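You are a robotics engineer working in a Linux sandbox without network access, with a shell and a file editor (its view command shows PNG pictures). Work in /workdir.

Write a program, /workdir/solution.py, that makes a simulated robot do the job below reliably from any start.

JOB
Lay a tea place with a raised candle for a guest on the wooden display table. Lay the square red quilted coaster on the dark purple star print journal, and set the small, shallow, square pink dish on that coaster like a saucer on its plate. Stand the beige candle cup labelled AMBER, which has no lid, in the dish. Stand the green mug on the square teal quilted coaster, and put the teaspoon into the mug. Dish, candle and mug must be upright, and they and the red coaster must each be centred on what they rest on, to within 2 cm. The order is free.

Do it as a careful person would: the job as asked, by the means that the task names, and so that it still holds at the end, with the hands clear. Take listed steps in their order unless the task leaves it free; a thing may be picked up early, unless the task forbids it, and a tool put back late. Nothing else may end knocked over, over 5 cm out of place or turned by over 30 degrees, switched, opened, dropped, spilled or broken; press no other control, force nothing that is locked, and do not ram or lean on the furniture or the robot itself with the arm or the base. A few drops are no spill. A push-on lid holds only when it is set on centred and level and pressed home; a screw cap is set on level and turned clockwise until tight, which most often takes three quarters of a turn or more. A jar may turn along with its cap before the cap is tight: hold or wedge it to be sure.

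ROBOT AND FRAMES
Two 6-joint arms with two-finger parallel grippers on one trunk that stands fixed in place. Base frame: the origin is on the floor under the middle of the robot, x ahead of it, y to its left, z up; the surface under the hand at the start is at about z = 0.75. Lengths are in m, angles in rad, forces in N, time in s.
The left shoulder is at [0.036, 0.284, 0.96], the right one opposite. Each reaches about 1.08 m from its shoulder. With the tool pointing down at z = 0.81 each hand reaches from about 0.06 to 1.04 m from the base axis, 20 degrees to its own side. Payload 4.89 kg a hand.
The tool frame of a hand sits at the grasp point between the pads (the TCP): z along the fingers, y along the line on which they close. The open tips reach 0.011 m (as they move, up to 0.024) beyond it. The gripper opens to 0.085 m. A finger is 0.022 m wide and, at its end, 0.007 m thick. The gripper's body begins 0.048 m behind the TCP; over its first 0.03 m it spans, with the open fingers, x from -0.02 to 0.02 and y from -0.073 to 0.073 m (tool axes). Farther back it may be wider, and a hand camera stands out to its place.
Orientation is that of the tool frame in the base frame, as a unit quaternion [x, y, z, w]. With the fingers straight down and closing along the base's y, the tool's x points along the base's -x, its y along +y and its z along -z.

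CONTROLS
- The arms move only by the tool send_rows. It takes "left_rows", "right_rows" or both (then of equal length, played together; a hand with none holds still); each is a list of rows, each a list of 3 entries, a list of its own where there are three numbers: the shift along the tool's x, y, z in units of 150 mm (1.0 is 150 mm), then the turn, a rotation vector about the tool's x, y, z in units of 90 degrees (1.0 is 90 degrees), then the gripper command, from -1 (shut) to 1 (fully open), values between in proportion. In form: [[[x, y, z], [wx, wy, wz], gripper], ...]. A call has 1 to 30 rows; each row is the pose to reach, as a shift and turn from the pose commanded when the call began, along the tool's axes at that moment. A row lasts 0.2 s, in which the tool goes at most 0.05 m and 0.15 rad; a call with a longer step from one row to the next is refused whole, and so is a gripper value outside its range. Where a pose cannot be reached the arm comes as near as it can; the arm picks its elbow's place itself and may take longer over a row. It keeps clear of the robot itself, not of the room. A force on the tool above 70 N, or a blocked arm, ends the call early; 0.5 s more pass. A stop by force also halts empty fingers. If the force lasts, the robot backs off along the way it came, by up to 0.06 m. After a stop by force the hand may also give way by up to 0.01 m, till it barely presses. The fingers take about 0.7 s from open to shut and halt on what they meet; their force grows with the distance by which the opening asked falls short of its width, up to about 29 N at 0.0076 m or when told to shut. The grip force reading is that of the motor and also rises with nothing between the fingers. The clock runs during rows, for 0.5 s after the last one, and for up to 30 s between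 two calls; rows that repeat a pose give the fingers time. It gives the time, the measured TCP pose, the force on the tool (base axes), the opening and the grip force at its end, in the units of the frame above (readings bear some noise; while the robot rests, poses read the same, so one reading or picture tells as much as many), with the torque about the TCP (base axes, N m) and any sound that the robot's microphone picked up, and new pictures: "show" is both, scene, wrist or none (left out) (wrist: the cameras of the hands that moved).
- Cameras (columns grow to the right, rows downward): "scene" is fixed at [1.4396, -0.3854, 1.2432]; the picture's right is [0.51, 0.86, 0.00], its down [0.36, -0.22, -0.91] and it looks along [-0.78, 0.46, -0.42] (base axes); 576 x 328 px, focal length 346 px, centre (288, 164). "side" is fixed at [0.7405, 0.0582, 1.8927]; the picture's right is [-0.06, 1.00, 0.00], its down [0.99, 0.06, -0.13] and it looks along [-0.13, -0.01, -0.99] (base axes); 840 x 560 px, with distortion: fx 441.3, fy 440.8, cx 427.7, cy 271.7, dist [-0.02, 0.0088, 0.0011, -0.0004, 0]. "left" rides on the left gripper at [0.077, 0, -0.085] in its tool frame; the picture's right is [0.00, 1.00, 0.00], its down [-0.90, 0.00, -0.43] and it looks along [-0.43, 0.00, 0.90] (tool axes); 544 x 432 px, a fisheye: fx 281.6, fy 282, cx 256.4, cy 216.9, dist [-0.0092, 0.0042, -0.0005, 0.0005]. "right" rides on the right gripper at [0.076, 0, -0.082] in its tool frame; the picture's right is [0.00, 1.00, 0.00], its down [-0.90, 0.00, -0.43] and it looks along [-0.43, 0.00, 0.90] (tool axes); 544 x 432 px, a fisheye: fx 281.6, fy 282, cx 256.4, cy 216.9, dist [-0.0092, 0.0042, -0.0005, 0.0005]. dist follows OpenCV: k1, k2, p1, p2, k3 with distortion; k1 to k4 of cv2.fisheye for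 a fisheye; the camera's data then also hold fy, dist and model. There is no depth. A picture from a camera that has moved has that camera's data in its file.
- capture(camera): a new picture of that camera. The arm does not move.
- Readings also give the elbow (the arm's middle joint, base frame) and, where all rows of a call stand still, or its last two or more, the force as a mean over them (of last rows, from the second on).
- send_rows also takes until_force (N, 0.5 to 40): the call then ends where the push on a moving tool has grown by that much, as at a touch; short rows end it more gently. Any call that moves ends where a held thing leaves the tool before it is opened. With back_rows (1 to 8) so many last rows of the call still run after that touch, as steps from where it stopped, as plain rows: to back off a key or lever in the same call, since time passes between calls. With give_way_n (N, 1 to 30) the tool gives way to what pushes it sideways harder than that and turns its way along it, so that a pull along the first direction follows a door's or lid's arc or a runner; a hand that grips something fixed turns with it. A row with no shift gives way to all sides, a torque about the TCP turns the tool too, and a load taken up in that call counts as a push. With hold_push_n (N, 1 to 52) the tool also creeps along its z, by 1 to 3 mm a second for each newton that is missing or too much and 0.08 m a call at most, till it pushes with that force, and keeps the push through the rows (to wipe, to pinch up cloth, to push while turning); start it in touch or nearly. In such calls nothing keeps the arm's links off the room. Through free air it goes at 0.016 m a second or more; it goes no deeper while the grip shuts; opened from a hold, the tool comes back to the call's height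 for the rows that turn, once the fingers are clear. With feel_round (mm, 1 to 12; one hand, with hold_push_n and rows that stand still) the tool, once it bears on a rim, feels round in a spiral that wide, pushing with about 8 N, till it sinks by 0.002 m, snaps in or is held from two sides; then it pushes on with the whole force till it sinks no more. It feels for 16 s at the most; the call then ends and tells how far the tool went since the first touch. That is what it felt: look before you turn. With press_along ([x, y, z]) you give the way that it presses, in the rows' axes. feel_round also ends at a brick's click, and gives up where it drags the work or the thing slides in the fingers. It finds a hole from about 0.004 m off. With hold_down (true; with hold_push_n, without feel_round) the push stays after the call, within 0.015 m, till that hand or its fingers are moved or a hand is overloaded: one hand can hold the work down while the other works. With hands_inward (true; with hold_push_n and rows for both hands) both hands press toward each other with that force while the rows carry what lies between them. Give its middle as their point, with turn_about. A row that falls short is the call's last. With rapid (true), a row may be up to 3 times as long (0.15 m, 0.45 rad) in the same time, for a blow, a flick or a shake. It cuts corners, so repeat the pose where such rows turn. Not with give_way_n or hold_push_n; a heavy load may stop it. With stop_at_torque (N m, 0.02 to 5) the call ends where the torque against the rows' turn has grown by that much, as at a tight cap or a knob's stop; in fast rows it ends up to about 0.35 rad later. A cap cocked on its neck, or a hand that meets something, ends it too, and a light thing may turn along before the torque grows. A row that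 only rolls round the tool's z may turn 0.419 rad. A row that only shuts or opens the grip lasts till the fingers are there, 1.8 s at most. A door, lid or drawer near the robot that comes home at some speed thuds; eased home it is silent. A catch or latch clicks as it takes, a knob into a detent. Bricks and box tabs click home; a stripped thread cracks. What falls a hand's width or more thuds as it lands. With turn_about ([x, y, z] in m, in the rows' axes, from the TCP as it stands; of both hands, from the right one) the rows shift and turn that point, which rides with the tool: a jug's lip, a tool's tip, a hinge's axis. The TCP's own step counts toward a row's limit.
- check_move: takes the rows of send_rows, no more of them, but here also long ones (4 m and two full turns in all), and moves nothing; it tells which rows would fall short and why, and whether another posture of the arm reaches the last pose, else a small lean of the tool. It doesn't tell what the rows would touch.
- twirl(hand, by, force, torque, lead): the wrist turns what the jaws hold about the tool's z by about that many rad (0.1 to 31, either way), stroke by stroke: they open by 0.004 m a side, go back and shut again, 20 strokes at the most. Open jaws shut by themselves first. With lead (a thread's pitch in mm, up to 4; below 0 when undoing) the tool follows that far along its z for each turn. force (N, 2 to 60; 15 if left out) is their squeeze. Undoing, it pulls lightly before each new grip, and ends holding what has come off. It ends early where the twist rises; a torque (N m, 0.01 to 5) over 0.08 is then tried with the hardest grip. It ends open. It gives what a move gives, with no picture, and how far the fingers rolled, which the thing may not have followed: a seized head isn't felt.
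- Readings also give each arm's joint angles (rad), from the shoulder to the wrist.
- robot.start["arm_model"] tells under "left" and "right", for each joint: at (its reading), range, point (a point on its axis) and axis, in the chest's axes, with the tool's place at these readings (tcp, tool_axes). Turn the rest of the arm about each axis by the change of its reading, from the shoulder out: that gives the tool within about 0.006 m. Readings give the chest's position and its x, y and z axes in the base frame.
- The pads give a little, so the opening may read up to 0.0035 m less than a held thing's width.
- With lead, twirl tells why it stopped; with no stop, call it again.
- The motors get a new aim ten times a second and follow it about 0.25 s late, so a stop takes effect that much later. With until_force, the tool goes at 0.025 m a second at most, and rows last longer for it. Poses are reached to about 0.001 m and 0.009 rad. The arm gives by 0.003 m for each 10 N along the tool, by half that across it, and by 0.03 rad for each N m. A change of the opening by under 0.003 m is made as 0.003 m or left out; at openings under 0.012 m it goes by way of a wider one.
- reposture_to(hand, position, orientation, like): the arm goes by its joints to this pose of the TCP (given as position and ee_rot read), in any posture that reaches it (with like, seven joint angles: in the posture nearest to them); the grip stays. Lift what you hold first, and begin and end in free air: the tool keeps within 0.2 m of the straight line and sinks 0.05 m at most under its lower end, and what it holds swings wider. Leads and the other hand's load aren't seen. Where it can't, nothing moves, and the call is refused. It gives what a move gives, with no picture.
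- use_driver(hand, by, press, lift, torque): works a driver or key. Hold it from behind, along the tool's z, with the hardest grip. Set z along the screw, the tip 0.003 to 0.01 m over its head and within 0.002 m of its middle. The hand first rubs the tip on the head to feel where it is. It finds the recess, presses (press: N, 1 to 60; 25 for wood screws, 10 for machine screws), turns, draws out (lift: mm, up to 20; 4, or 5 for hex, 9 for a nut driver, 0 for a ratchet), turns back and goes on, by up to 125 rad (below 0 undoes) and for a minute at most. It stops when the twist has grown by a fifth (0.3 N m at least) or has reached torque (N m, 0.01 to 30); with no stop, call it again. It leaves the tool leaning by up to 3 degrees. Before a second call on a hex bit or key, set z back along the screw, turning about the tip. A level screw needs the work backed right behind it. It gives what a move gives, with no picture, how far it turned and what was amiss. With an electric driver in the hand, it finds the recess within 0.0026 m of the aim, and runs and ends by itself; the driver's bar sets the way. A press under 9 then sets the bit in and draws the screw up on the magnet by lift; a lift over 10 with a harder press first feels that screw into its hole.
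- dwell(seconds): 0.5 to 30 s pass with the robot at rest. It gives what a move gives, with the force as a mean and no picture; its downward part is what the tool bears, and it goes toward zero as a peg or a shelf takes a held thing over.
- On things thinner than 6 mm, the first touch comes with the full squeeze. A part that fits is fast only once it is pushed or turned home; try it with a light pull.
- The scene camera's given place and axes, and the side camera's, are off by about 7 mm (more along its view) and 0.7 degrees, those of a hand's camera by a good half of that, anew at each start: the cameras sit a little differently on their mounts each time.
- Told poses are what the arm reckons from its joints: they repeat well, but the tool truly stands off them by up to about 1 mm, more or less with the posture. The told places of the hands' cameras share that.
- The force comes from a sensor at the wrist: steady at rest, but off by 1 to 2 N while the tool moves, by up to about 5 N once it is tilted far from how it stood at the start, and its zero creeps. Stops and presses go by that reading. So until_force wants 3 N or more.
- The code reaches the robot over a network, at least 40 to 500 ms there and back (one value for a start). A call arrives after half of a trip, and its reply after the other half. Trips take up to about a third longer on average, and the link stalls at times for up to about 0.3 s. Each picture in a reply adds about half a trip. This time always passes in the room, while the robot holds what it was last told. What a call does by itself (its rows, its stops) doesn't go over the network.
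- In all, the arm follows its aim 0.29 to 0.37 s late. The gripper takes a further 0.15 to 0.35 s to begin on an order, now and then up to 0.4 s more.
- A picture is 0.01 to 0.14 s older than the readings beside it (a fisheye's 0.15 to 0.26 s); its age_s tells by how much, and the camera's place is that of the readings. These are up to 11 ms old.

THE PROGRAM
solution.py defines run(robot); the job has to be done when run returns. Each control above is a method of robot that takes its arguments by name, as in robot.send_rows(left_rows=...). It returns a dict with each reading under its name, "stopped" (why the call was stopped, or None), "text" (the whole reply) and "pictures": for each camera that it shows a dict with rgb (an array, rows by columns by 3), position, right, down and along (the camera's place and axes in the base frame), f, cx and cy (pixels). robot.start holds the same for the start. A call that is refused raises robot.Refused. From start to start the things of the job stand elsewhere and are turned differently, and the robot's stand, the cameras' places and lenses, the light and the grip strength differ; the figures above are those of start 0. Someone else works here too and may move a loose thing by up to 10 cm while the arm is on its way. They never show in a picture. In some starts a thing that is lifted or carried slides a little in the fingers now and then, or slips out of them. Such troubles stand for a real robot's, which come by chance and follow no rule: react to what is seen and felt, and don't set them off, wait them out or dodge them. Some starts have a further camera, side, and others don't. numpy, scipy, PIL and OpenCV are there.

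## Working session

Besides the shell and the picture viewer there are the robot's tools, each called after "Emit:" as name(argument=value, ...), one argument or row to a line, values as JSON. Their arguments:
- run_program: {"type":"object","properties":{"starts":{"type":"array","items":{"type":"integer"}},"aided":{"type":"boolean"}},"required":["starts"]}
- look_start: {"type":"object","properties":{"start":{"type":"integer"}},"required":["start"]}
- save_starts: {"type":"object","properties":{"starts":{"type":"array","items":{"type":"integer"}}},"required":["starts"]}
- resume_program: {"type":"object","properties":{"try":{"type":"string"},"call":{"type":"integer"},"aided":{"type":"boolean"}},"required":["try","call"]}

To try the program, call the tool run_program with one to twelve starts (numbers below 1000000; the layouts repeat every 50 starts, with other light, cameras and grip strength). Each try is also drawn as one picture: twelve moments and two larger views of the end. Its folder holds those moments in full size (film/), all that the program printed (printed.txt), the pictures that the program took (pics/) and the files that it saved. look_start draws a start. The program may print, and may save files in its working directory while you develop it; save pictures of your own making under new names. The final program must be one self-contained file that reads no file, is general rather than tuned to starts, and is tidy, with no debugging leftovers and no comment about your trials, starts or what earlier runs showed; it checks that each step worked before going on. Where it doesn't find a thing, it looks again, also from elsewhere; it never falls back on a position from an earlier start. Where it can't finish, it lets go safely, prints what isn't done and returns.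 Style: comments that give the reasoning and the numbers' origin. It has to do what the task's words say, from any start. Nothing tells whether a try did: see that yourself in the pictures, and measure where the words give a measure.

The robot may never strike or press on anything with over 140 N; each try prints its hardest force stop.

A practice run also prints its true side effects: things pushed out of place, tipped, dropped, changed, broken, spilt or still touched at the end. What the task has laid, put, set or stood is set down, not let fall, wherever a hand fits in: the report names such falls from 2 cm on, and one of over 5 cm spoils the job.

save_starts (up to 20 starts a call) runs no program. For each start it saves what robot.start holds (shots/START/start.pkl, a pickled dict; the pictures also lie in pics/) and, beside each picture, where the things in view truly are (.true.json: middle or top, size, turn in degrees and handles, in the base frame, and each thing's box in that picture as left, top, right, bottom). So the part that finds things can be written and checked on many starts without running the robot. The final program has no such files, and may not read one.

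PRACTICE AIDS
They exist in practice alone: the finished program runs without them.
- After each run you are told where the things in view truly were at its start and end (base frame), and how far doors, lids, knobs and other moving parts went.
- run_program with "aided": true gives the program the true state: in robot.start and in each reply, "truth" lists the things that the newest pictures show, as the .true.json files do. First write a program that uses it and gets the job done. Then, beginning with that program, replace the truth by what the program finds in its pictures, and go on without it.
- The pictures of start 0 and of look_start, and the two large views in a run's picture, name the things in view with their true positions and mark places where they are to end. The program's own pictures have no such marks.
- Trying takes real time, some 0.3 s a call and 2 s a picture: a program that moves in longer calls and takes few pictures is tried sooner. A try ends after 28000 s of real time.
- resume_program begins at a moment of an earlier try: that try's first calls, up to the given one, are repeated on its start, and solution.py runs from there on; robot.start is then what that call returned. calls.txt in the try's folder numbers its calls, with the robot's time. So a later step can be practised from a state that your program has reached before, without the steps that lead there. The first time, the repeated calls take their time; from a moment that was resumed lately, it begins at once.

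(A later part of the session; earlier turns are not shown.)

Emit:
run_program(
  starts=[50,22,23,2,4,5,6,8,11],
  aided=true,
)

```text
start 50: the program ran to its end; ended at 614 s after 278 calls; force stops 0; side effects: none; picture: runs/025_start50/film.png
truly, at the start (base frame, m): quilted blossom print coaster middle [0.502, 0.221, 0.752], turned 6.0 degrees; cloth-bound star print journal middle [0.692, 0.174, 0.758], turned 2.0 degrees; pin dish middle [1.032, -0.053, 0.761], turned -14.0 degrees; scented candle middle [1.055, 0.152, 0.794], turned 128.0 degrees; mug middle [0.602, -0.038, 0.797], turned -90.0 degrees; quilted tiger print coaster middle [0.428, -0.022, 0.752], turned -3.0 degrees; teaspoon middle [0.536, -0.203, 0.757], turned -86.0 degrees; folded orange grove print pyjama shorts middle [0.516, 0.449, 0.802], turned -92.0 degrees; folded orange grove print pyjama shorts middle [0.511, 0.446, 0.781], turned -90.0 degrees; folded orange grove print pyjama shorts middle [0.506, 0.449, 0.76], turned -92.0 degrees; thank-you card middle [0.69, -0.25, 0.75], turned -88.0 degrees; ticket roll middle [0.7, -0.1, 0.778], turned -90.0 degrees; thank-you card middle [0.69, -0.36, 0.75], turned -92.0 degrees; quilted tiger print clutch middle [0.841, 0.511, 1.034], turned -93.0 degrees
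truly, at the end (base frame, m): quilted blossom print coaster middle [0.691, 0.175, 0.768], turned 2.0 degrees; cloth-bound star print journal middle [0.692, 0.174, 0.758], turned 2.0 degrees; pin dish middle [0.692, 0.174, 0.782], turned -88.0 degrees; scented candle middle [0.693, 0.176, 0.819], turned 160.0 degrees; mug middle [0.424, -0.031, 0.802], turned -108.0 degrees; quilted tiger print coaster middle [0.428, -0.022, 0.752], turned -3.0 degrees; teaspoon middle [0.435, 0.003, 0.823], turned -108.0 degrees; folded orange grove print pyjama shorts middle [0.516, 0.449, 0.802], turned -92.0 degrees; folded orange grove print pyjama shorts middle [0.511, 0.446, 0.781], turned -90.0 degrees; folded orange grove print pyjama shorts middle [0.506, 0.449, 0.76], turned -92.0 degrees
truly, parts that move: ticket printer print key slides from 0 (shut) to 2 (open) mm: -0 at the start, -0 to -0 on the way, -0 at the end; ticket printer lid turns from 0 (shut) to 105 (open) degrees: -0 at the start, -0 to -0 on the way, -0 at the end; ticket printer power dial turns from 0 (shut) to 90 (open) degrees: 0 at the start, 0 to 0 on the way, 0 at the end; embossing press lever turns from 0 (shut) to 58 (open) degrees: -0 at the start, -0 to -0 on the way, -0 at the end; embossing press ram slides from 0 (shut) to 27 (open) mm: -0 at the start, -0 to -0 on the way, -0 at the end
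teaspoon: it is not in the fingers
left [] t 613

start 22: the program ran to its end; ended at 609 s after 256 calls; force stops 0; side effects: none; picture: runs/025_start22/film.png
truly, at the start (base frame, m): quilted blossom print coaster middle [0.45, 0.19, 0.752], turned -90.0 degrees; cloth-bound star print journal middle [0.69, 0.199, 0.758], turned 178.0 degrees; pin dish middle [0.849, -0.03, 0.761], turned -114.0 degrees; scented candle middle [1.043, 0.133, 0.794], turned -91.0 degrees; mug middle [0.687, 0.007, 0.797], turned -90.0 degrees; quilted tiger print coaster middle [0.421, 0.02, 0.752], turned -4.0 degrees; teaspoon middle [0.527, -0.177, 0.757], turned 124.0 degrees; quilted tiger print clutch middle [0.841, 0.511, 1.034], turned -93.0 degrees; folded orange grove print pyjama shorts middle [0.516, 0.449, 0.802], turned -92.0 degrees; folded orange grove print pyjama shorts middle [0.511, 0.446, 0.781], turned -90.0 degrees; folded orange grove print pyjama shorts middle [0.506, 0.449, 0.76], turned -92.0 degrees; quilted tiger print tote bag middle [0.926, 0.518, 1.053], turned -93.0 degrees; star print scrunchie middle [0.744, 0.548, 0.765], turned -90.0 degrees; ticket roll middle [0.7, -0.1, 0.778], turned -90.0 degrees; thank-you card middle [0.69, -0.25, 0.75], turned -88.0 degrees
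truly, at the end (base frame, m): quilted blossom print coaster middle [0.69, 0.2, 0.768], turned -137.0 degrees; cloth-bound star print journal middle [0.69, 0.199, 0.758], turned 178.0 degrees; pin dish middle [0.69, 0.199, 0.782], turned -137.0 degrees; scented candle middle [0.69, 0.202, 0.819], turned 162.0 degrees; mug middle [0.417, 0.013, 0.802], turned -110.0 degrees; quilted tiger print coaster middle [0.421, 0.02, 0.752], turned -4.0 degrees; teaspoon middle [0.417, 0.014, 0.823], turned 70.0 degrees; folded orange grove print pyjama shorts middle [0.516, 0.449, 0.802], turned -92.0 degrees; folded orange grove print pyjama shorts middle [0.511, 0.446, 0.781], turned -90.0 degrees; folded orange grove print pyjama shorts middle [0.506, 0.449, 0.76], turned -92.0 degrees
truly, parts that move: ticket printer print key slides from 0 (shut) to 2 (open) mm: -0 at the start, -0 to -0 on the way, -0 at the end; ticket printer lid turns from 0 (shut) to 105 (open) degrees: -0 at the start, -0 to -0 on the way, -0 at the end; ticket printer power dial turns from 0 (shut) to 90 (open) degrees: 0 at the start, 0 to 0 on the way, 0 at the end
left [] t 607

start 23: the program ran to its end; ended at 523 s after 248 calls; force stops 0; side effects: none; picture: runs/025_start23/film.png
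truly, at the start (base frame, m): quilted blossom print coaster middle [0.45, 0.19, 0.752], turned -90.0 degrees; cloth-bound star print journal middle [0.649, 0.214, 0.758], turned -81.0 degrees; pin dish middle [0.935, -0.036, 0.761], turned -11.0 degrees; scented candle middle [1.05, 0.103, 0.794], turned -78.0 degrees; mug middle [0.751, 0.003, 0.797], turned -90.0 degrees; quilted tiger print coaster middle [0.437, -0.015, 0.752], turned 5.0 degrees; teaspoon middle [0.574, -0.151, 0.757], turned 15.0 degrees; quilted tiger print clutch middle [0.841, 0.511, 1.034], turned -93.0 degrees; ticket roll middle [0.7, -0.1, 0.778], turned -90.0 degrees; thank-you card middle [0.69, -0.25, 0.75], turned -88.0 degrees; folded orange grove print pyjama shorts middle [0.516, 0.449, 0.802], turned -92.0 degrees; folded orange grove print pyjama shorts middle [0.511, 0.446, 0.781], turned -90.0 degrees; thank-you card middle [0.69, -0.36, 0.75], turned -92.0 degrees; folded orange grove print pyjama shorts middle [0.506, 0.449, 0.76], turned -92.0 degrees; security tag pin middle [0.815, -0.342, 0.765], turned -90.0 degrees; quilted tiger print tote bag middle [0.926, 0.518, 1.053], turned -93.0 degrees
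truly, at the end (base frame, m): quilted blossom print coaster middle [0.648, 0.213, 0.768], turned 129.0 degrees; cloth-bound star print journal middle [0.649, 0.214, 0.758], turned -81.0 degrees; pin dish middle [0.648, 0.212, 0.782], turned 39.0 degrees; scented candle middle [0.647, 0.213, 0.819], turned -22.0 degrees; mug middle [0.427, -0.021, 0.802], turned -145.0 degrees; quilted tiger print coaster middle [0.437, -0.015, 0.752], turned 5.0 degrees; teaspoon middle [0.427, -0.019, 0.823], turned 36.0 degrees; folded orange grove print pyjama shorts middle [0.516, 0.449, 0.802], turned -92.0 degrees; folded orange grove print pyjama shorts middle [0.511, 0.446, 0.781], turned -90.0 degrees; folded orange grove print pyjama shorts middle [0.506, 0.449, 0.76], turned -92.0 degrees
truly, parts that move: ticket printer print key slides from 0 (shut) to 2 (open) mm: -0 at the start, -0 to -0 on the way, -0 at the end; ticket printer lid turns from 0 (shut) to 105 (open) degrees: -0 at the start, -0 to -0 on the way, -0 at the end; ticket printer power dial turns from 0 (shut) to 90 (open) degrees: 0 at the start, 0 to 0 on the way, 0 at the end; embossing press lever turns from 0 (shut) to 58 (open) degrees: -0 at the start, -0 to -0 on the way, -0 at the end; embossing press ram slides from 0 (shut) to 27 (open) mm: -0 at the start, -0 to -0 on the way, -0 at the end
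left [] t 522

start 2: the program ran to its end; ended at 423 s after 221 calls; force stops 0; side effects: none; picture: runs/025_start2/film.png
truly, at the start (base frame, m): quilted blossom print coaster middle [0.5, 0.19, 0.752], turned -90.0 degrees; cloth-bound star print journal middle [0.743, 0.169, 0.758], turned 149.0 degrees; pin dish middle [0.968, -0.044, 0.761], turned -165.0 degrees; scented candle middle [1.03, 0.096, 0.794], turned -132.0 degrees; mug middle [0.657, -0.137, 0.797], turned -90.0 degrees; quilted tiger print coaster middle [0.479, 0.002, 0.752], turned -165.0 degrees; teaspoon middle [0.497, -0.295, 0.757], turned -121.0 degrees; quilted tiger print clutch middle [0.891, 0.511, 1.034], turned -93.0 degrees; folded orange grove print pyjama shorts middle [0.566, 0.449, 0.802], turned -92.0 degrees; folded orange grove print pyjama shorts middle [0.561, 0.446, 0.781], turned -90.0 degrees; folded orange grove print pyjama shorts middle [0.556, 0.449, 0.76], turned -92.0 degrees; quilted tiger print tote bag middle [0.976, 0.518, 1.053], turned -93.0 degrees; star print scrunchie middle [0.794, 0.548, 0.765], turned -90.0 degrees
truly, at the end (base frame, m): quilted blossom print coaster middle [0.741, 0.17, 0.768], turned -151.0 degrees; cloth-bound star print journal middle [0.743, 0.169, 0.758], turned 149.0 degrees; pin dish middle [0.743, 0.171, 0.782], turned -150.0 degrees; scented candle middle [0.742, 0.172, 0.819], turned -89.0 degrees; mug middle [0.48, -0.008, 0.802], turned -82.0 degrees; quilted tiger print coaster middle [0.479, 0.002, 0.752], turned -165.0 degrees; teaspoon middle [0.471, 0.027, 0.824], turned -76.0 degrees; folded orange grove print pyjama shorts middle [0.566, 0.449, 0.802], turned -92.0 degrees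; folded orange grove print pyjama shorts middle [0.561, 0.446, 0.781], turned -90.0 degrees; folded orange grove print pyjama shorts middle [0.556, 0.449, 0.76], turned -92.0 degrees
truly, parts that move: ticket printer print key slides from 0 (shut) to 2 (open) mm: -0 at the start, -0 to -0 on the way, -0 at the end; ticket printer lid turns from 0 (shut) to 105 (open) degrees: -0 at the start, -0 to -0 on the way, -0 at the end; ticket printer power dial turns from 0 (shut) to 90 (open) degrees: 0 at the start, 0 to 0 on the way, 0 at the end; embossing press lever turns from 0 (shut) to 58 (open) degrees: -0 at the start, -0 to -0 on the way, -0 at the end
left [] t 422

start 4: the program ran to its end; ended at 432 s after 221 calls; force stops 0; side effects: none; picture: runs/025_start4/film.png
truly, at the start (base frame, m): quilted blossom print coaster middle [0.413, 0.14, 0.752], turned -118.0 degrees; cloth-bound star print journal middle [0.624, 0.128, 0.758], turned 82.0 degrees; pin dish middle [0.955, -0.021, 0.761], turned -108.0 degrees; scented candle middle [0.84, 0.067, 0.794], turned 108.0 degrees; mug middle [0.679, -0.049, 0.797], turned -90.0 degrees; quilted tiger print coaster middle [0.439, -0.115, 0.752], turned 145.0 degrees; teaspoon middle [0.362, -0.272, 0.757], turned -154.0 degrees; quilted tiger print clutch middle [0.791, 0.461, 1.034], turned -93.0 degrees; ticket roll middle [0.65, -0.15, 0.778], turned -90.0 degrees; folded orange grove print pyjama shorts middle [0.466, 0.399, 0.802], turned -92.0 degrees; thank-you card middle [0.64, -0.3, 0.75], turned -88.0 degrees; folded orange grove print pyjama shorts middle [0.461, 0.396, 0.781], turned -90.0 degrees; folded orange grove print pyjama shorts middle [0.456, 0.399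, 0.76], turned -92.0 degrees; thank-you card middle [0.64, -0.41, 0.75], turned -92.0 degrees; security tag pin middle [0.765, -0.392, 0.765], turned -90.0 degrees; quilted tiger print tote bag middle [0.876, 0.468, 1.053], turned -93.0 degrees
truly, at the end (base frame, m): quilted blossom print coaster middle [0.624, 0.129, 0.768], turned -113.0 degrees; cloth-bound star print journal middle [0.624, 0.128, 0.758], turned 82.0 degrees; pin dish middle [0.623, 0.129, 0.782], turned -113.0 degrees; scented candle middle [0.624, 0.128, 0.819], turned 145.0 degrees; mug middle [0.446, -0.12, 0.802], turned -23.0 degrees; quilted tiger print coaster middle [0.439, -0.115, 0.752], turned 145.0 degrees; teaspoon middle [0.446, -0.12, 0.824], turned 160.0 degrees; folded orange grove print pyjama shorts middle [0.466, 0.399, 0.802], turned -92.0 degrees; folded orange grove print pyjama shorts middle [0.461, 0.396, 0.781], turned -90.0 degrees; folded orange grove print pyjama shorts middle [0.456, 0.399, 0.76], turned -92.0 degrees; folded orange grove print pyjama top middle [0.524, 0.711, 0.829], turned -92.0 degrees; quilted tiger print clutch middle [0.791, 0.461, 1.034], turned -93.0 degrees; folded orange grove print pyjama top middle [0.519, 0.714, 0.806], turned -94.0 degrees
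truly, parts that move: ticket printer print key slides from 0 (shut) to 2 (open) mm: -0 at the start, -0 to -0 on the way, -0 at the end; ticket printer lid turns from 0 (shut) to 105 (open) degrees: -0 at the start, -0 to -0 on the way, -0 at the end; ticket printer power dial turns from 0 (shut) to 90 (open) degrees: 0 at the start, 0 to 0 on the way, 0 at the end
left [] t 431

start 5: the program ran to its end; ended at 433 s after 217 calls; force stops 0; side effects: none; picture: runs/025_start5/film.png
truly, at the start (base frame, m): quilted blossom print coaster middle [0.343, 0.191, 0.752], turned -25.0 degrees; cloth-bound star print journal middle [0.56, 0.166, 0.758], turned -167.0 degrees; pin dish middle [0.774, -0.018, 0.761], turned -115.0 degrees; scented candle middle [0.947, 0.097, 0.794], turned 67.0 degrees; mug middle [0.58, -0.018, 0.797], turned -90.0 degrees; quilted tiger print coaster middle [0.37, 0.0, 0.752], turned -90.0 degrees; teaspoon middle [0.427, -0.211, 0.757], turned -105.0 degrees; quilted tiger print clutch middle [0.741, 0.511, 1.034], turned -93.0 degrees; ticket roll middle [0.6, -0.1, 0.778], turned -90.0 degrees; quilted tiger print tote bag middle [0.826, 0.518, 1.053], turned -93.0 degrees; folded orange grove print pyjama shorts middle [0.416, 0.449, 0.802], turned -92.0 degrees; folded orange grove print pyjama shorts middle [0.411, 0.446, 0.781], turned -90.0 degrees; thank-you card middle [0.59, -0.25, 0.75], turned -88.0 degrees; folded orange grove print pyjama shorts middle [0.406, 0.449, 0.76], turned -92.0 degrees; embossing press lever middle [0.856, -0.41, 1.013], turned to -0.0 degrees (shut 0.0, open 58.0); star print scrunchie middle [0.644, 0.548, 0.765], turned -90.0 degrees
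truly, at the end (base frame, m): quilted blossom print coaster middle [0.559, 0.165, 0.768], turned -32.0 degrees; cloth-bound star print journal middle [0.56, 0.166, 0.758], turned -167.0 degrees; pin dish middle [0.559, 0.166, 0.782], turned -122.0 degrees; scented candle middle [0.559, 0.166, 0.819], turned 20.0 degrees; mug middle [0.366, -0.009, 0.802], turned -121.0 degrees; quilted tiger print coaster middle [0.37, 0.0, 0.752], turned -90.0 degrees; teaspoon middle [0.385, 0.023, 0.824], turned -121.0 degrees; folded orange grove print pyjama shorts middle [0.416, 0.449, 0.802], turned -92.0 degrees; folded orange grove print pyjama shorts middle [0.411, 0.446, 0.781], turned -90.0 degrees; folded orange grove print pyjama shorts middle [0.406, 0.449, 0.76], turned -92.0 degrees; quilted tiger print clutch middle [0.741, 0.511, 1.034], turned -93.0 degrees; gift tag middle [0.56, -0.51, 0.75], turned -90.0 degrees; folded orange grove print pyjama top middle [0.474, 0.761, 0.829], turned -92.0 degrees; thank-you card middle [0.59, -0.36, 0.75], turned -92.0 degrees
truly, parts that move: embossing press lever turns from 0 (shut) to 58 (open) degrees: -0 at the start, -0 to -0 on the way, -0 at the end; ticket printer print key slides from 0 (shut) to 2 (open) mm: -0 at the start, -0 to -0 on the way, -0 at the end; ticket printer lid turns from 0 (shut) to 105 (open) degrees: -0 at the start, -0 to -0 on the way, -0 at the end; ticket printer power dial turns from 0 (shut) to 90 (open) degrees: 0 at the start, 0 to 0 on the way, 0 at the end
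left [] t 432

start 6: the program ran to its end; ended at 797 s after 386 calls; force stops 0; side effects: none; picture: runs/025_start6/film.png
truly, at the start (base frame, m): quilted blossom print coaster middle [0.472, 0.187, 0.752], turned 8.0 degrees; cloth-bound star print journal middle [0.701, 0.188, 0.758], turned -124.0 degrees; pin dish middle [0.884, -0.047, 0.761], turned -61.0 degrees; scented candle middle [0.946, 0.148, 0.794], turned -17.0 degrees; mug middle [0.73, -0.018, 0.797], turned -90.0 degrees; quilted tiger print coaster middle [0.519, -0.031, 0.752], turned -87.0 degrees; teaspoon middle [0.499, -0.234, 0.757], turned -104.0 degrees; folded orange grove print pyjama shorts middle [0.566, 0.449, 0.802], turned -92.0 degrees; folded orange grove print pyjama shorts middle [0.561, 0.446, 0.781], turned -90.0 degrees; quilted tiger print clutch middle [0.891, 0.511, 1.034], turned -93.0 degrees; folded orange grove print pyjama shorts middle [0.556, 0.449, 0.76], turned -92.0 degrees; ticket roll middle [0.75, -0.1, 0.778], turned -90.0 degrees; thank-you card middle [0.74, -0.25, 0.75], turned -88.0 degrees
truly, at the end (base frame, m): quilted blossom print coaster middle [0.7, 0.189, 0.768], turned -33.0 degrees; cloth-bound star print journal middle [0.701, 0.188, 0.758], turned -124.0 degrees; pin dish middle [0.701, 0.19, 0.782], turned -33.0 degrees; scented candle middle [0.7, 0.189, 0.819], turned 25.0 degrees; mug middle [0.511, -0.035, 0.802], turned -147.0 degrees; quilted tiger print coaster middle [0.519, -0.031, 0.752], turned -87.0 degrees; teaspoon middle [0.541, -0.015, 0.823], turned -147.0 degrees; folded orange grove print pyjama shorts middle [0.566, 0.449, 0.802], turned -92.0 degrees; folded orange grove print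 pyjama shorts middle [0.561, 0.446, 0.781], turned -90.0 degrees; folded orange grove print pyjama shorts middle [0.556, 0.449, 0.76], turned -92.0 degrees
truly, parts that move: ticket printer print key slides from 0 (shut) to 2 (open) mm: -0 at the start, -0 to -0 on the way, -0 at the end; ticket printer lid turns from 0 (shut) to 105 (open) degrees: -0 at the start, -0 to -0 on the way, -0 at the end; ticket printer power dial turns from 0 (shut) to 90 (open) degrees: 0 at the start, 0 to 0 on the way, 0 at the end
red coaster: the fingers did not come down beside it
red coaster: something has been moved
red coaster: something has been moved
left [] t 797

start 8: the program did not end by itself; ended at 82 s after 48 calls; force stops 0; side effects: none; picture: runs/025_start8/film.png
truly, at the start (base frame, m): quilted blossom print coaster middle [0.418, 0.121, 0.752], turned 180.0 degrees; cloth-bound star print journal middle [0.642, 0.12, 0.758], turned 87.0 degrees; pin dish middle [0.851, -0.06, 0.761], turned 177.0 degrees; scented candle middle [0.8, 0.119, 0.794], turned 167.0 degrees; mug middle [0.563, -0.132, 0.797], turned -90.0 degrees; quilted tiger print coaster middle [0.42, -0.05, 0.752], turned -90.0 degrees; teaspoon middle [0.442, -0.267, 0.757], turned 167.0 degrees; quilted tiger print clutch middle [0.791, 0.461, 1.034], turned -93.0 degrees; folded orange grove print pyjama shorts middle [0.466, 0.399, 0.802], turned -92.0 degrees; ticket roll middle [0.65, -0.15, 0.778], turned -90.0 degrees; folded orange grove print pyjama shorts middle [0.461, 0.396, 0.781], turned -90.0 degrees; thank-you card middle [0.64, -0.3, 0.75], turned -88.0 degrees; folded orange grove print pyjama shorts middle [0.456, 0.399, 0.76], turned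 -92.0 degrees; thank-you card middle [0.64, -0.41, 0.75], turned -92.0 degrees; quilted tiger print tote bag middle [0.876, 0.468, 1.053], turned -93.0 degrees; star print scrunchie middle [0.694, 0.498, 0.765], turned -90.0 degrees
truly, at the end (base frame, m): quilted blossom print coaster middle [0.418, 0.121, 0.752], turned 180.0 degrees; cloth-bound star print journal middle [0.642, 0.12, 0.758], turned 87.0 degrees; pin dish middle [0.851, -0.06, 0.761], turned 177.0 degrees; scented candle middle [0.8, 0.119, 0.794], turned 167.0 degrees; mug middle [0.563, -0.132, 0.797], turned -90.0 degrees; quilted tiger print coaster middle [0.42, -0.05, 0.752], turned -90.0 degrees; teaspoon middle [0.442, -0.267, 0.757], turned 167.0 degrees; ticket roll middle [0.65, -0.15, 0.778], turned -90.0 degrees; folded orange grove print pyjama shorts middle [0.466, 0.399, 0.802], turned -92.0 degrees; folded orange grove print pyjama shorts middle [0.461, 0.396, 0.781], turned -90.0 degrees; ticket printer middle [0.91, -0.23, 0.795], turned -90.0 degrees; ticket printer lid middle [0.994, -0.23, 0.844], turned to -0.0 degrees (shut 0.0, open 105.0); ticket printer print key middle [0.916, -0.268, 0.842], slid to -0.0 (shut 0.0, open 0.002); folded orange grove print pyjama shorts middle [0.456, 0.399, 0.76], turned -92.0 degrees; ticket roll middle [0.986, -0.23, 0.805], turned 0.0 degrees; quilted tiger print clutch middle [0.791, 0.461, 1.034], turned -93.0 degrees
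truly, parts that move: ticket printer print key slides from 0 (shut) to 2 (open) mm: -0 at the start, -0 to -0 on the way, -0 at the end; ticket printer lid turns from 0 (shut) to 105 (open) degrees: -0 at the start, -0 to -0 on the way, -0 at the end; ticket printer power dial turns from 0 (shut) to 90 (open) degrees: 0 at the start, 0 to 0 on the way, 0 at the end

start 11: the program ran to its end; ended at 470 s after 236 calls; force stops 0; side effects: none; picture: runs/025_start11/film.png
truly, at the start (base frame, m): quilted blossom print coaster middle [0.425, 0.1, 0.752], turned 5.0 degrees; cloth-bound star print journal middle [0.699, 0.138, 0.758], turned 174.0 degrees; pin dish middle [1.045, -0.026, 0.761], turned 18.0 degrees; scented candle middle [0.859, 0.105, 0.794], turned 110.0 degrees; mug middle [0.596, -0.039, 0.797], turned -90.0 degrees; quilted tiger print coaster middle [0.455, -0.066, 0.752], turned -97.0 degrees; teaspoon middle [0.557, -0.242, 0.757], turned 31.0 degrees; ticket roll middle [0.7, -0.15, 0.778], turned -90.0 degrees; folded orange grove print pyjama shorts middle [0.516, 0.399, 0.802], turned -92.0 degrees; folded orange grove print pyjama shorts middle [0.511, 0.396, 0.781], turned -90.0 degrees; quilted tiger print clutch middle [0.841, 0.461, 1.034], turned -93.0 degrees; thank-you card middle [0.69, -0.3, 0.75], turned -88.0 degrees; folded orange grove print pyjama shorts middle [0.506, 0.399, 0.76], turned -92.0 degrees; thank-you card middle [0.69, -0.41, 0.75], turned -92.0 degrees; star print scrunchie middle [0.744, 0.498, 0.765], turned -90.0 degrees; security tag pin middle [0.815, -0.392, 0.765], turned -90.0 degrees
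truly, at the end (base frame, m): quilted blossom print coaster middle [0.697, 0.138, 0.768], turned -7.0 degrees; cloth-bound star print journal middle [0.699, 0.138, 0.758], turned 174.0 degrees; pin dish middle [0.697, 0.138, 0.782], turned -7.0 degrees; scented candle middle [0.696, 0.139, 0.819], turned 134.0 degrees; mug middle [0.435, -0.14, 0.802], turned -127.0 degrees; quilted tiger print coaster middle [0.441, -0.132, 0.752], turned -97.0 degrees; teaspoon middle [0.435, -0.139, 0.823], turned 53.0 degrees; folded orange grove print pyjama shorts middle [0.516, 0.399, 0.802], turned -92.0 degrees; folded orange grove print pyjama shorts middle [0.511, 0.396, 0.781], turned -90.0 degrees; folded orange grove print pyjama shorts middle [0.506, 0.399, 0.76], turned -92.0 degrees; folded orange grove print pyjama top middle [0.574, 0.711, 0.829], turned -92.0 degrees
truly, parts that move: ticket printer print key slides from 0 (shut) to 2 (open) mm: -0 at the start, -0 to -0 on the way, -0 at the end; ticket printer lid turns from 0 (shut) to 105 (open) degrees: -0 at the start, -0 to -0 on the way, -0 at the end; ticket printer power dial turns from 0 (shut) to 90 (open) degrees: 0 at the start, 0 to 0 on the way, 0 at the end; embossing press lever turns from 0 (shut) to 58 (open) degrees: -0 at the start, -0 to -0 on the way, -0 at the end; embossing press ram slides from 0 (shut) to 27 (open) mm: -0 at the start, -0 to -0 on the way, -0 at the end
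mug: something has been moved
left [] t 470
```

```bash
cd /workdir/dev; ls -la ../runs/025_start8 | head -12; cat ../runs/025_start8/printed.txt ../runs/025_start8/log.txt; tail -3 ../runs/025_start8/calls.txt; free -m; cat /sys/fs/cgroup/memory.max /sys/fs/cgroup/memory.peak /sys/fs/cgroup/memory.events 2>/dev/null; dmesg 2>/dev/null | tail -3; df -h /workdir | tail -1; du -sh ../runs
```

```text
total 1780
drwxr-xr-x  4 agent agent    4096 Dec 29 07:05 .
drwxr-xr-x 63 agent agent    4096 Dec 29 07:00 ..
-rw-r--r--  1 agent agent     894 Jan  1  1970 calls.txt
drwxr-xr-x  2 agent agent    4096 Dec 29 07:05 film
-rw-r--r--  1 agent agent 1791495 Jan  1  1970 film.png
-rw-r--r--  1 agent agent       8 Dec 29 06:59 log.txt
drwxr-xr-x  2 agent agent    4096 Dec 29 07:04 pics
-rw-r--r--  1 agent agent       0 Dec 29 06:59 printed.txt
-rw-r--r--  1 agent agent      67 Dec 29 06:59 solution.py
0 start
46 80.0 s capture
47 82.0 s send_rows
48 82.1 s capture
               total        used        free      shared  buff/cache   available
Mem:            3984         272        3776          13         120        3712
Swap:              0           0           0
/dev/vda        252G  4.1G   78G   5% /
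2.4G	../runs
```

```bash
cd /workdir/dev; python3 brief.py 25 | sed -E 's/[0-9]+ lower None \| //g; s/ \| [0-9]+ follow [^|]*NOT OK//g' | cut -c1-2600
```

```text
== 025_start2
78 SURVEY unsure ['candle', 'dish'] | 120 PLAN red on journal left+right g12 t0 w162 | 189 PLAN mug on teal right g23 t0 w78 | 239 PLAN dish on red right g37 t30 w4 | 267 seat dish[1.7 1.4 -3.5] yaw1 sl0 | 270 seat dish[1.6 1.3 -4.7] yaw1 tilt2 sl1 | 272 seat dish[1.3 1.4 -3.9] yaw1 sl1 | 274 seat dish[0.8 1.5 -4.6] sl1 | 276 seat dish[1.1 1.3 -4.2] sl0 | 282 lower [3.0] | 286 PLAN candle on dish left g33 t40 w68 | 322 seat candle[-0.2 -0.1 -3.2] tilt2 sl0 | 325 seat candle[-1.4 -0.5 -2.9] tilt2 sl0 | 327 seat candle[-1.4 -0.0 -2.9] tilt2 sl0 | 329 seat candle[-0.7 0.2 -2.7] tilt2 sl0 | 354 PLAN spoon on mug left g32 t28 w6 | 407 follow spoon[-1.7 6.0 -66.9] tilt64 m0.00 binf | 422 END left [] failures {'red': 0, 'mug': 0, 'dish': 0, 'candle': 0, 'spoon': 0}
== 025_start4
79 SURVEY unsure ['dish'] | 107 PLAN red on journal left+right g17 t0 w162 | 171 PLAN mug on teal right g29 t0 w78 | 208 MOVED spoon [3.5 0.2] m0.94 now spoon[-2.7 0.4] yaw-8 | 236 PLAN dish on red right g26 t15f w4 | 293 PLAN candle on dish right g43 t15 w68 | 358 PLAN spoon on mug left g32 t28 w6 | 408 MOVED spoon [11.6 -2.1 -6.1] m1.00 now spoon[-6.2 -0.2 -61.0] yaw-4 tilt63 | 431 END left [] failures {'red': 0, 'mug': 0, 'dish': 0, 'candle': 0, 'spoon': 0}
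== 025_start5
79 SURVEY unsure ['candle'] | 112 PLAN red on journal left+right g24 t0 w162 | 179 PLAN mug on teal left g29 t0 w78 | 233 PLAN dish on red right g35 t0 w80 | 265 seat dish[0.6 -0.1 -5.9] yaw1 sl7 SLID now dish[0.6 -0.1 1.1] yaw1 | 284 PLAN candle on dish right g15 t30 w68 | 362 PLAN spoon on mug left g32 t28f w6 | 415 follow spoon[3.7 4.5 -68.4] yaw-2 tilt64 m0.00 binf | 432 END left [] failures {'red': 0, 'mug': 0, 'dish': 0, 'candle': 0, 'spoon': 0}
== 025_start6
82 SURVEY unsure ['dish'] | 110 PLAN red on journal left+right g11 t0 w162 | 140 lower [4.3] | 144 MOVED red [12.7 -53.5] m0.89 now red[-0.1 -1.1] | 144 TROUBLE red coaster: the fingers did not come down beside it | 158 PLAN mug on teal left g28 t0 w78 | 207 PLAN spoon on mug right g32 t28f w6 | 256 follow spoon[4.8 2.7 -67.6] tilt63 m0.00 binf | 265 PLAN red on None left g6 t0 w70 | 294 MOVED red [1.8 -10.8] m0.87 now red[0.4 -1.4] | 294 PLAN red on None left g6 t0 w70 | 320 MOVED red [0.2 -20.2] m0.87 now red[0.3 -1.2] | 320 PLAN red on None left g6 t0 w70 | 344 MOVED red [-0.3 -19.2] m0.88 now red[-0.4 -0.9] | 344 PLAN red on journal left+right g2 t0 w162 | 362 MOVED spoon [-45.3 -13.0] m0.96 now spoon[39.1 10.4 -61.0] yaw-150 tilt63 | 362 TROUBLE red coaster: something has been moved | 390 PLAN red on None left g6 t0 w70 | 416 MOVED red [-0.4 -9.8] m0.87 now red[-0.4 -1.0] | 416 PLAN red on None left g6 t0 w70 | 440 MOVED red [0.1 -10.1] m0.87 now red[-0.5 -0.9] | 440 PLAN red on None left g6 t0 w70 | 465 MOVED red [-0.3 -10.0] m0.87 now red[-0.2 -0.9] | 465 PLAN red on journal left+right g2 t0 w162 | 483 MOVED spoon [-44.2 -10.2] m1.00 now spoon[39.0 6.2 -61.0] yaw-140 tilt63 | 483 TROUBLE red coaster: something has been moved | 511 PLAN red on None left g6 t0 w70 | 538 MOVED red [-0.4 -9.7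] m0.87 now red[-0.4 -1.1] | 538 PLAN red on None left g7 t0 w70 | 562 MOVED red [0.2 -9.9] m0.88 now red[-0.6 -1.2] | 562 PLAN red on None left g7 t0 w70 | 587 MOVED red [-0.1 -9.9] m0.87 now red[-0.5 -1.3] | 587 PLAN red on journal left+right g1 t0 w162 | 669 PLAN dish on red right g22 t0 w80 | 721 PLAN candle on dish left g36 t15 w68 | 797 END left [] failures {'red': 3, 'mug': 0, 'dish': 0, 'candle': 0, 'spoon': 0}
== 025_start8

== 025_start11
78 SURVEY unsure ['dish'] | 108 PLAN red on None left g18 t0 w70 | 136 PLAN red on journal left+right g18 t0 w162 | 170 STALE teal[-13.9 -66.1] m0.00 b0.3 | 173 STALE teal[-13.9 -66.1] m0.00 b0.3 | 176 STALE teal[-13.9 -66.1] m0.00 b0.4 | 180 STALE teal[-13.9 -66.1] m0.00 b0.6 | 183 STALE teal[-13.9 -66.1] m0.00 b20.0 | 187 STALE teal[-13.9 -66.1] m0.00 binf | 190 STALE teal[-13.9 -66.1] m0.00 binf | 190 support journal[1.4 0.3] m0.57 b0.4 | 201 STALE teal[-13.9 -66.1] m0.00 b3.1 | 201 PLAN mug on teal left g28 t0 w78 | 221 MOVED teal [-13.9 -66.0] m0.73 now teal[0.0 -0.1] | 221 TROUBLE mug: something has been moved | 236 PLAN dish on red right g14 t44 w4 | 291 PLAN candle on dish left g43 t15 w68 | 349 PLAN mug on teal left g29 t0 w78 | 398 PLAN spoon on mug left g32 t28 w6 | 450 MOVED spoon [13.0 32.5 -7.1] m0.92 now spoon[-16.2 -37.4 -61.0] yaw158 tilt62 | 470 END left [] failures {'red': 0, 'mug': 1, 'dish': 0, 'candle': 0, 'spoon': 0}
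== 025_start22
99 SURVEY unsure ['candle'] | 137 INSPECT candle[-3.2 -0.9] views 2 | 137 PLAN red on journal left+right g17 t0 w162 | 226 PLAN mug on teal right g29 t0 w78 | 268 seat mug[-0.5 1.1 -5.8] yaw-2 sl2 | 272 seat mug[0.4 1.3 -5.9] yaw-1 tilt2 sl2 | 275 seat mug[0.5 1.0 -6.0] yaw-2 tilt2 sl2 | 278 seat mug[-0.7 0.9 -6.0] yaw-1 tilt2 sl2 | 281 seat mug[0.4 0.7 -6.4] yaw-2 tilt2 sl1 | 289 lower [4.8] | 294 PLAN dish on red right g35 t0 w80 | 331 MOVED spoon [-12.4 -2.8] m0.70 now spoon[12.0 4.5] yaw-22 | 331 STALE spoon[12.0 4.5] yaw-22 m0.70 b2.1 | 335 STALE spoon[12.0 4.5] yaw-22 m0.71 b2.1 | 338 MOVED spoon [11.2 1.3] m0.70 now spoon[0.8 3.2] yaw-11 | 383 PLAN candle on dish left g20 t61 w68 | 400 follow candle[-4.1 -1.6] m0.80 b0.5 | 414 seat candle[-3.6 -3.0 0.2] sl-2 | 418 seat candle[-3.6 -0.0 -0.1] sl-2 | 422 seat candle[-3.1 1.3 -0.3] sl-2 | 430 seat candle[-2.9 1.7 0.2] sl-2 | 436 MOVED spoon [145.5 34.0] m0.71 now spoon[-145.3 -34.5] yaw-141 | 436 STALE spoon[-145.3 -34.5] yaw-141 m0.71 b2.9 | 440 STALE spoon[-145.3 -34.5] yaw-141 m0.73 b2.9 | 443 STALE spoon[-145.3 -34.5] yaw-141 m0.54 b2.7 | 446 STALE spoon[-145.3 -34.5] yaw-141 m0.69 b2.6 | 449 STALE spoon[-145.3 -34.5] yaw-141 m0.03 b3.8 | 453 STALE spoon[-145.3 -34.5] yaw-141 m0.00 b3.5 | 456 seat candle[-0.8 2.7 -0.7] sl-2 | 456 STALE spoon[-145.3 -34.5] yaw-141 m0.03 b2.5 | 459 STALE spoon[-145.3 -34.5] yaw-141 m0.04 b3.0 | 462 seat candle[-0.7 2.6 -0.5] sl-2 | 462 STALE spoon[-145.3 -34.5] yaw-141 m0.05 b3.5 | 465 STALE spoon[-145.3 -34.5] yaw-141 m0.06 b2.7 | 480 STALE spoon[-145.3 -34.5] yaw-141 m0.01 b3.8 | 492 STALE spoon[-145.3 -34.5] yaw-141 m0.26 b1.3 | 509 PLAN spoon on mug right g32 t28 w6 | 572 MOVED spoon [10.6 34.5 -6.6] m0.82 now spoon[-13.0 -38.9 -61.0] yaw176 tilt62 | 598 INSPECT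 spoon[-1.7 8.0 -61.0] yaw-10 tilt62 views 3 | 607 END left [] failures {'red': 0, 'mug': 0, 'dish': 0, 'candle': 0, 'spoon': 0}
== 025_start23
86 SURVEY unsure ['candle', 'dish'] | 129 PLAN red on journal left+right g14 t0 w162 | 215 PLAN mug on teal left g28 t0 w78 | 265 support teal[1.2 -0.6] yaw1 m0.58 b0.4 | 277 follow mug[2.6] m0.76 b0.2 | 277 PLAN dish on red right g37 t15 w4 | 332 PLAN candle on None left g18 t64 w66 | 375 PLAN candle on dish left g34 t40 w68 | 413 seat candle[0.2 1.7 -3.3] sl2 | 415 seat candle[1.3 0.9 -2.8] sl2 | 417 seat candle[0.7 1.2 -3.7] sl2 | 420 seat candle[0.6 1.3 -3.0] sl2 | 428 lower [2.9] | 443 PLAN spoon on mug left g32 t28f w6 | 499 follow spoon[-4.2 -2.7 -69.5] yaw1 tilt63 m0.00 binf | 522 END left [] failures {'red': 0, 'mug': 0, 'dish': 0, 'candle': 0, 'spoon': 0}
== 025_start50
88 SURVEY unsure ['candle', 'dish'] | 131 PLAN red on None left g24 t0 w70 | 162 PLAN red on journal left+right g24 t0 w162 | 231 PLAN mug on teal left g29 t0 w78 | 288 PLAN dish on red left g13 t44 w4 | 336 MOVED spoon [132.2 67.5] m0.75 now spoon[-133.7 -66.5] yaw11 | 336 STALE spoon[-133.7 -66.5] yaw11 m0.75 b2.9 | 340 STALE spoon[-133.7 -66.5] yaw11 m0.75 b3.0 | 343 STALE spoon[-133.7 -66.5] yaw11 m0.02 b3.5 | 346 STALE spoon[-133.7 -66.5] yaw11 m0.06 b4.1 | 349 STALE spoon[-133.7 -66.5] yaw11 m0.04 b2.1 | 361 STALE spoon[-133.7 -66.5] yaw11 m0.57 b5.9 | 377 PLAN candle on None left g12 t61f w66 | 431 PLAN candle on dish left g31 t30f w68 | 475 support dish[-0.1 -1.9] yaw1 m0.45 b0.9 | 499 PLAN spoon on mug right g32 t28 w6 | 523 WIDTH [0.0] | 528 MOVED spoon [-3.7 -53.7] m0.77 now spoon[-0.6 -3.2] yaw1 | 528 TROUBLE teaspoon: it is not in the fingers | 540 PLAN spoon on mug right g32 t28 w6 | 593 MOVED spoon [-2.7 -36.1 -8.7] m1.00 now spoon[2.6 39.5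 -61.0] yaw156 tilt63 | 613 END left [] failures {'red': 0, 'mug': 0, 'dish': 0, 'candle': 0, 'spoon': 1}
```

```bash
cd /workdir; ls; wc -l src/*.py dev/sol.py; free -m; ls runs | tail -20
```

```text
dev
pics
runs
shots
solution.py
src
start0
view
     9 src/a0_doc.py
   223 src/a_geom.py
   227 src/b_view.py
   153 src/c_things.py
   207 src/cc_find.py
   137 src/d_world.py
   180 src/e_rig.py
   255 src/f_plan.py
   532 src/g_job.py
  1923 dev/sol.py
  3846 total
               total        used        free      shared  buff/cache   available
Mem:            3984         275        3773          13         119        3709
Swap:              0           0           0
022_start15
022_start22
022_start23
022_start50
022_start62
022_start77
023_start50
023_start77
024_start15
024_start50
024_start77
025_start11
025_start2
025_start22
025_start23
025_start4
025_start5
025_start50
025_start6
025_start8
```

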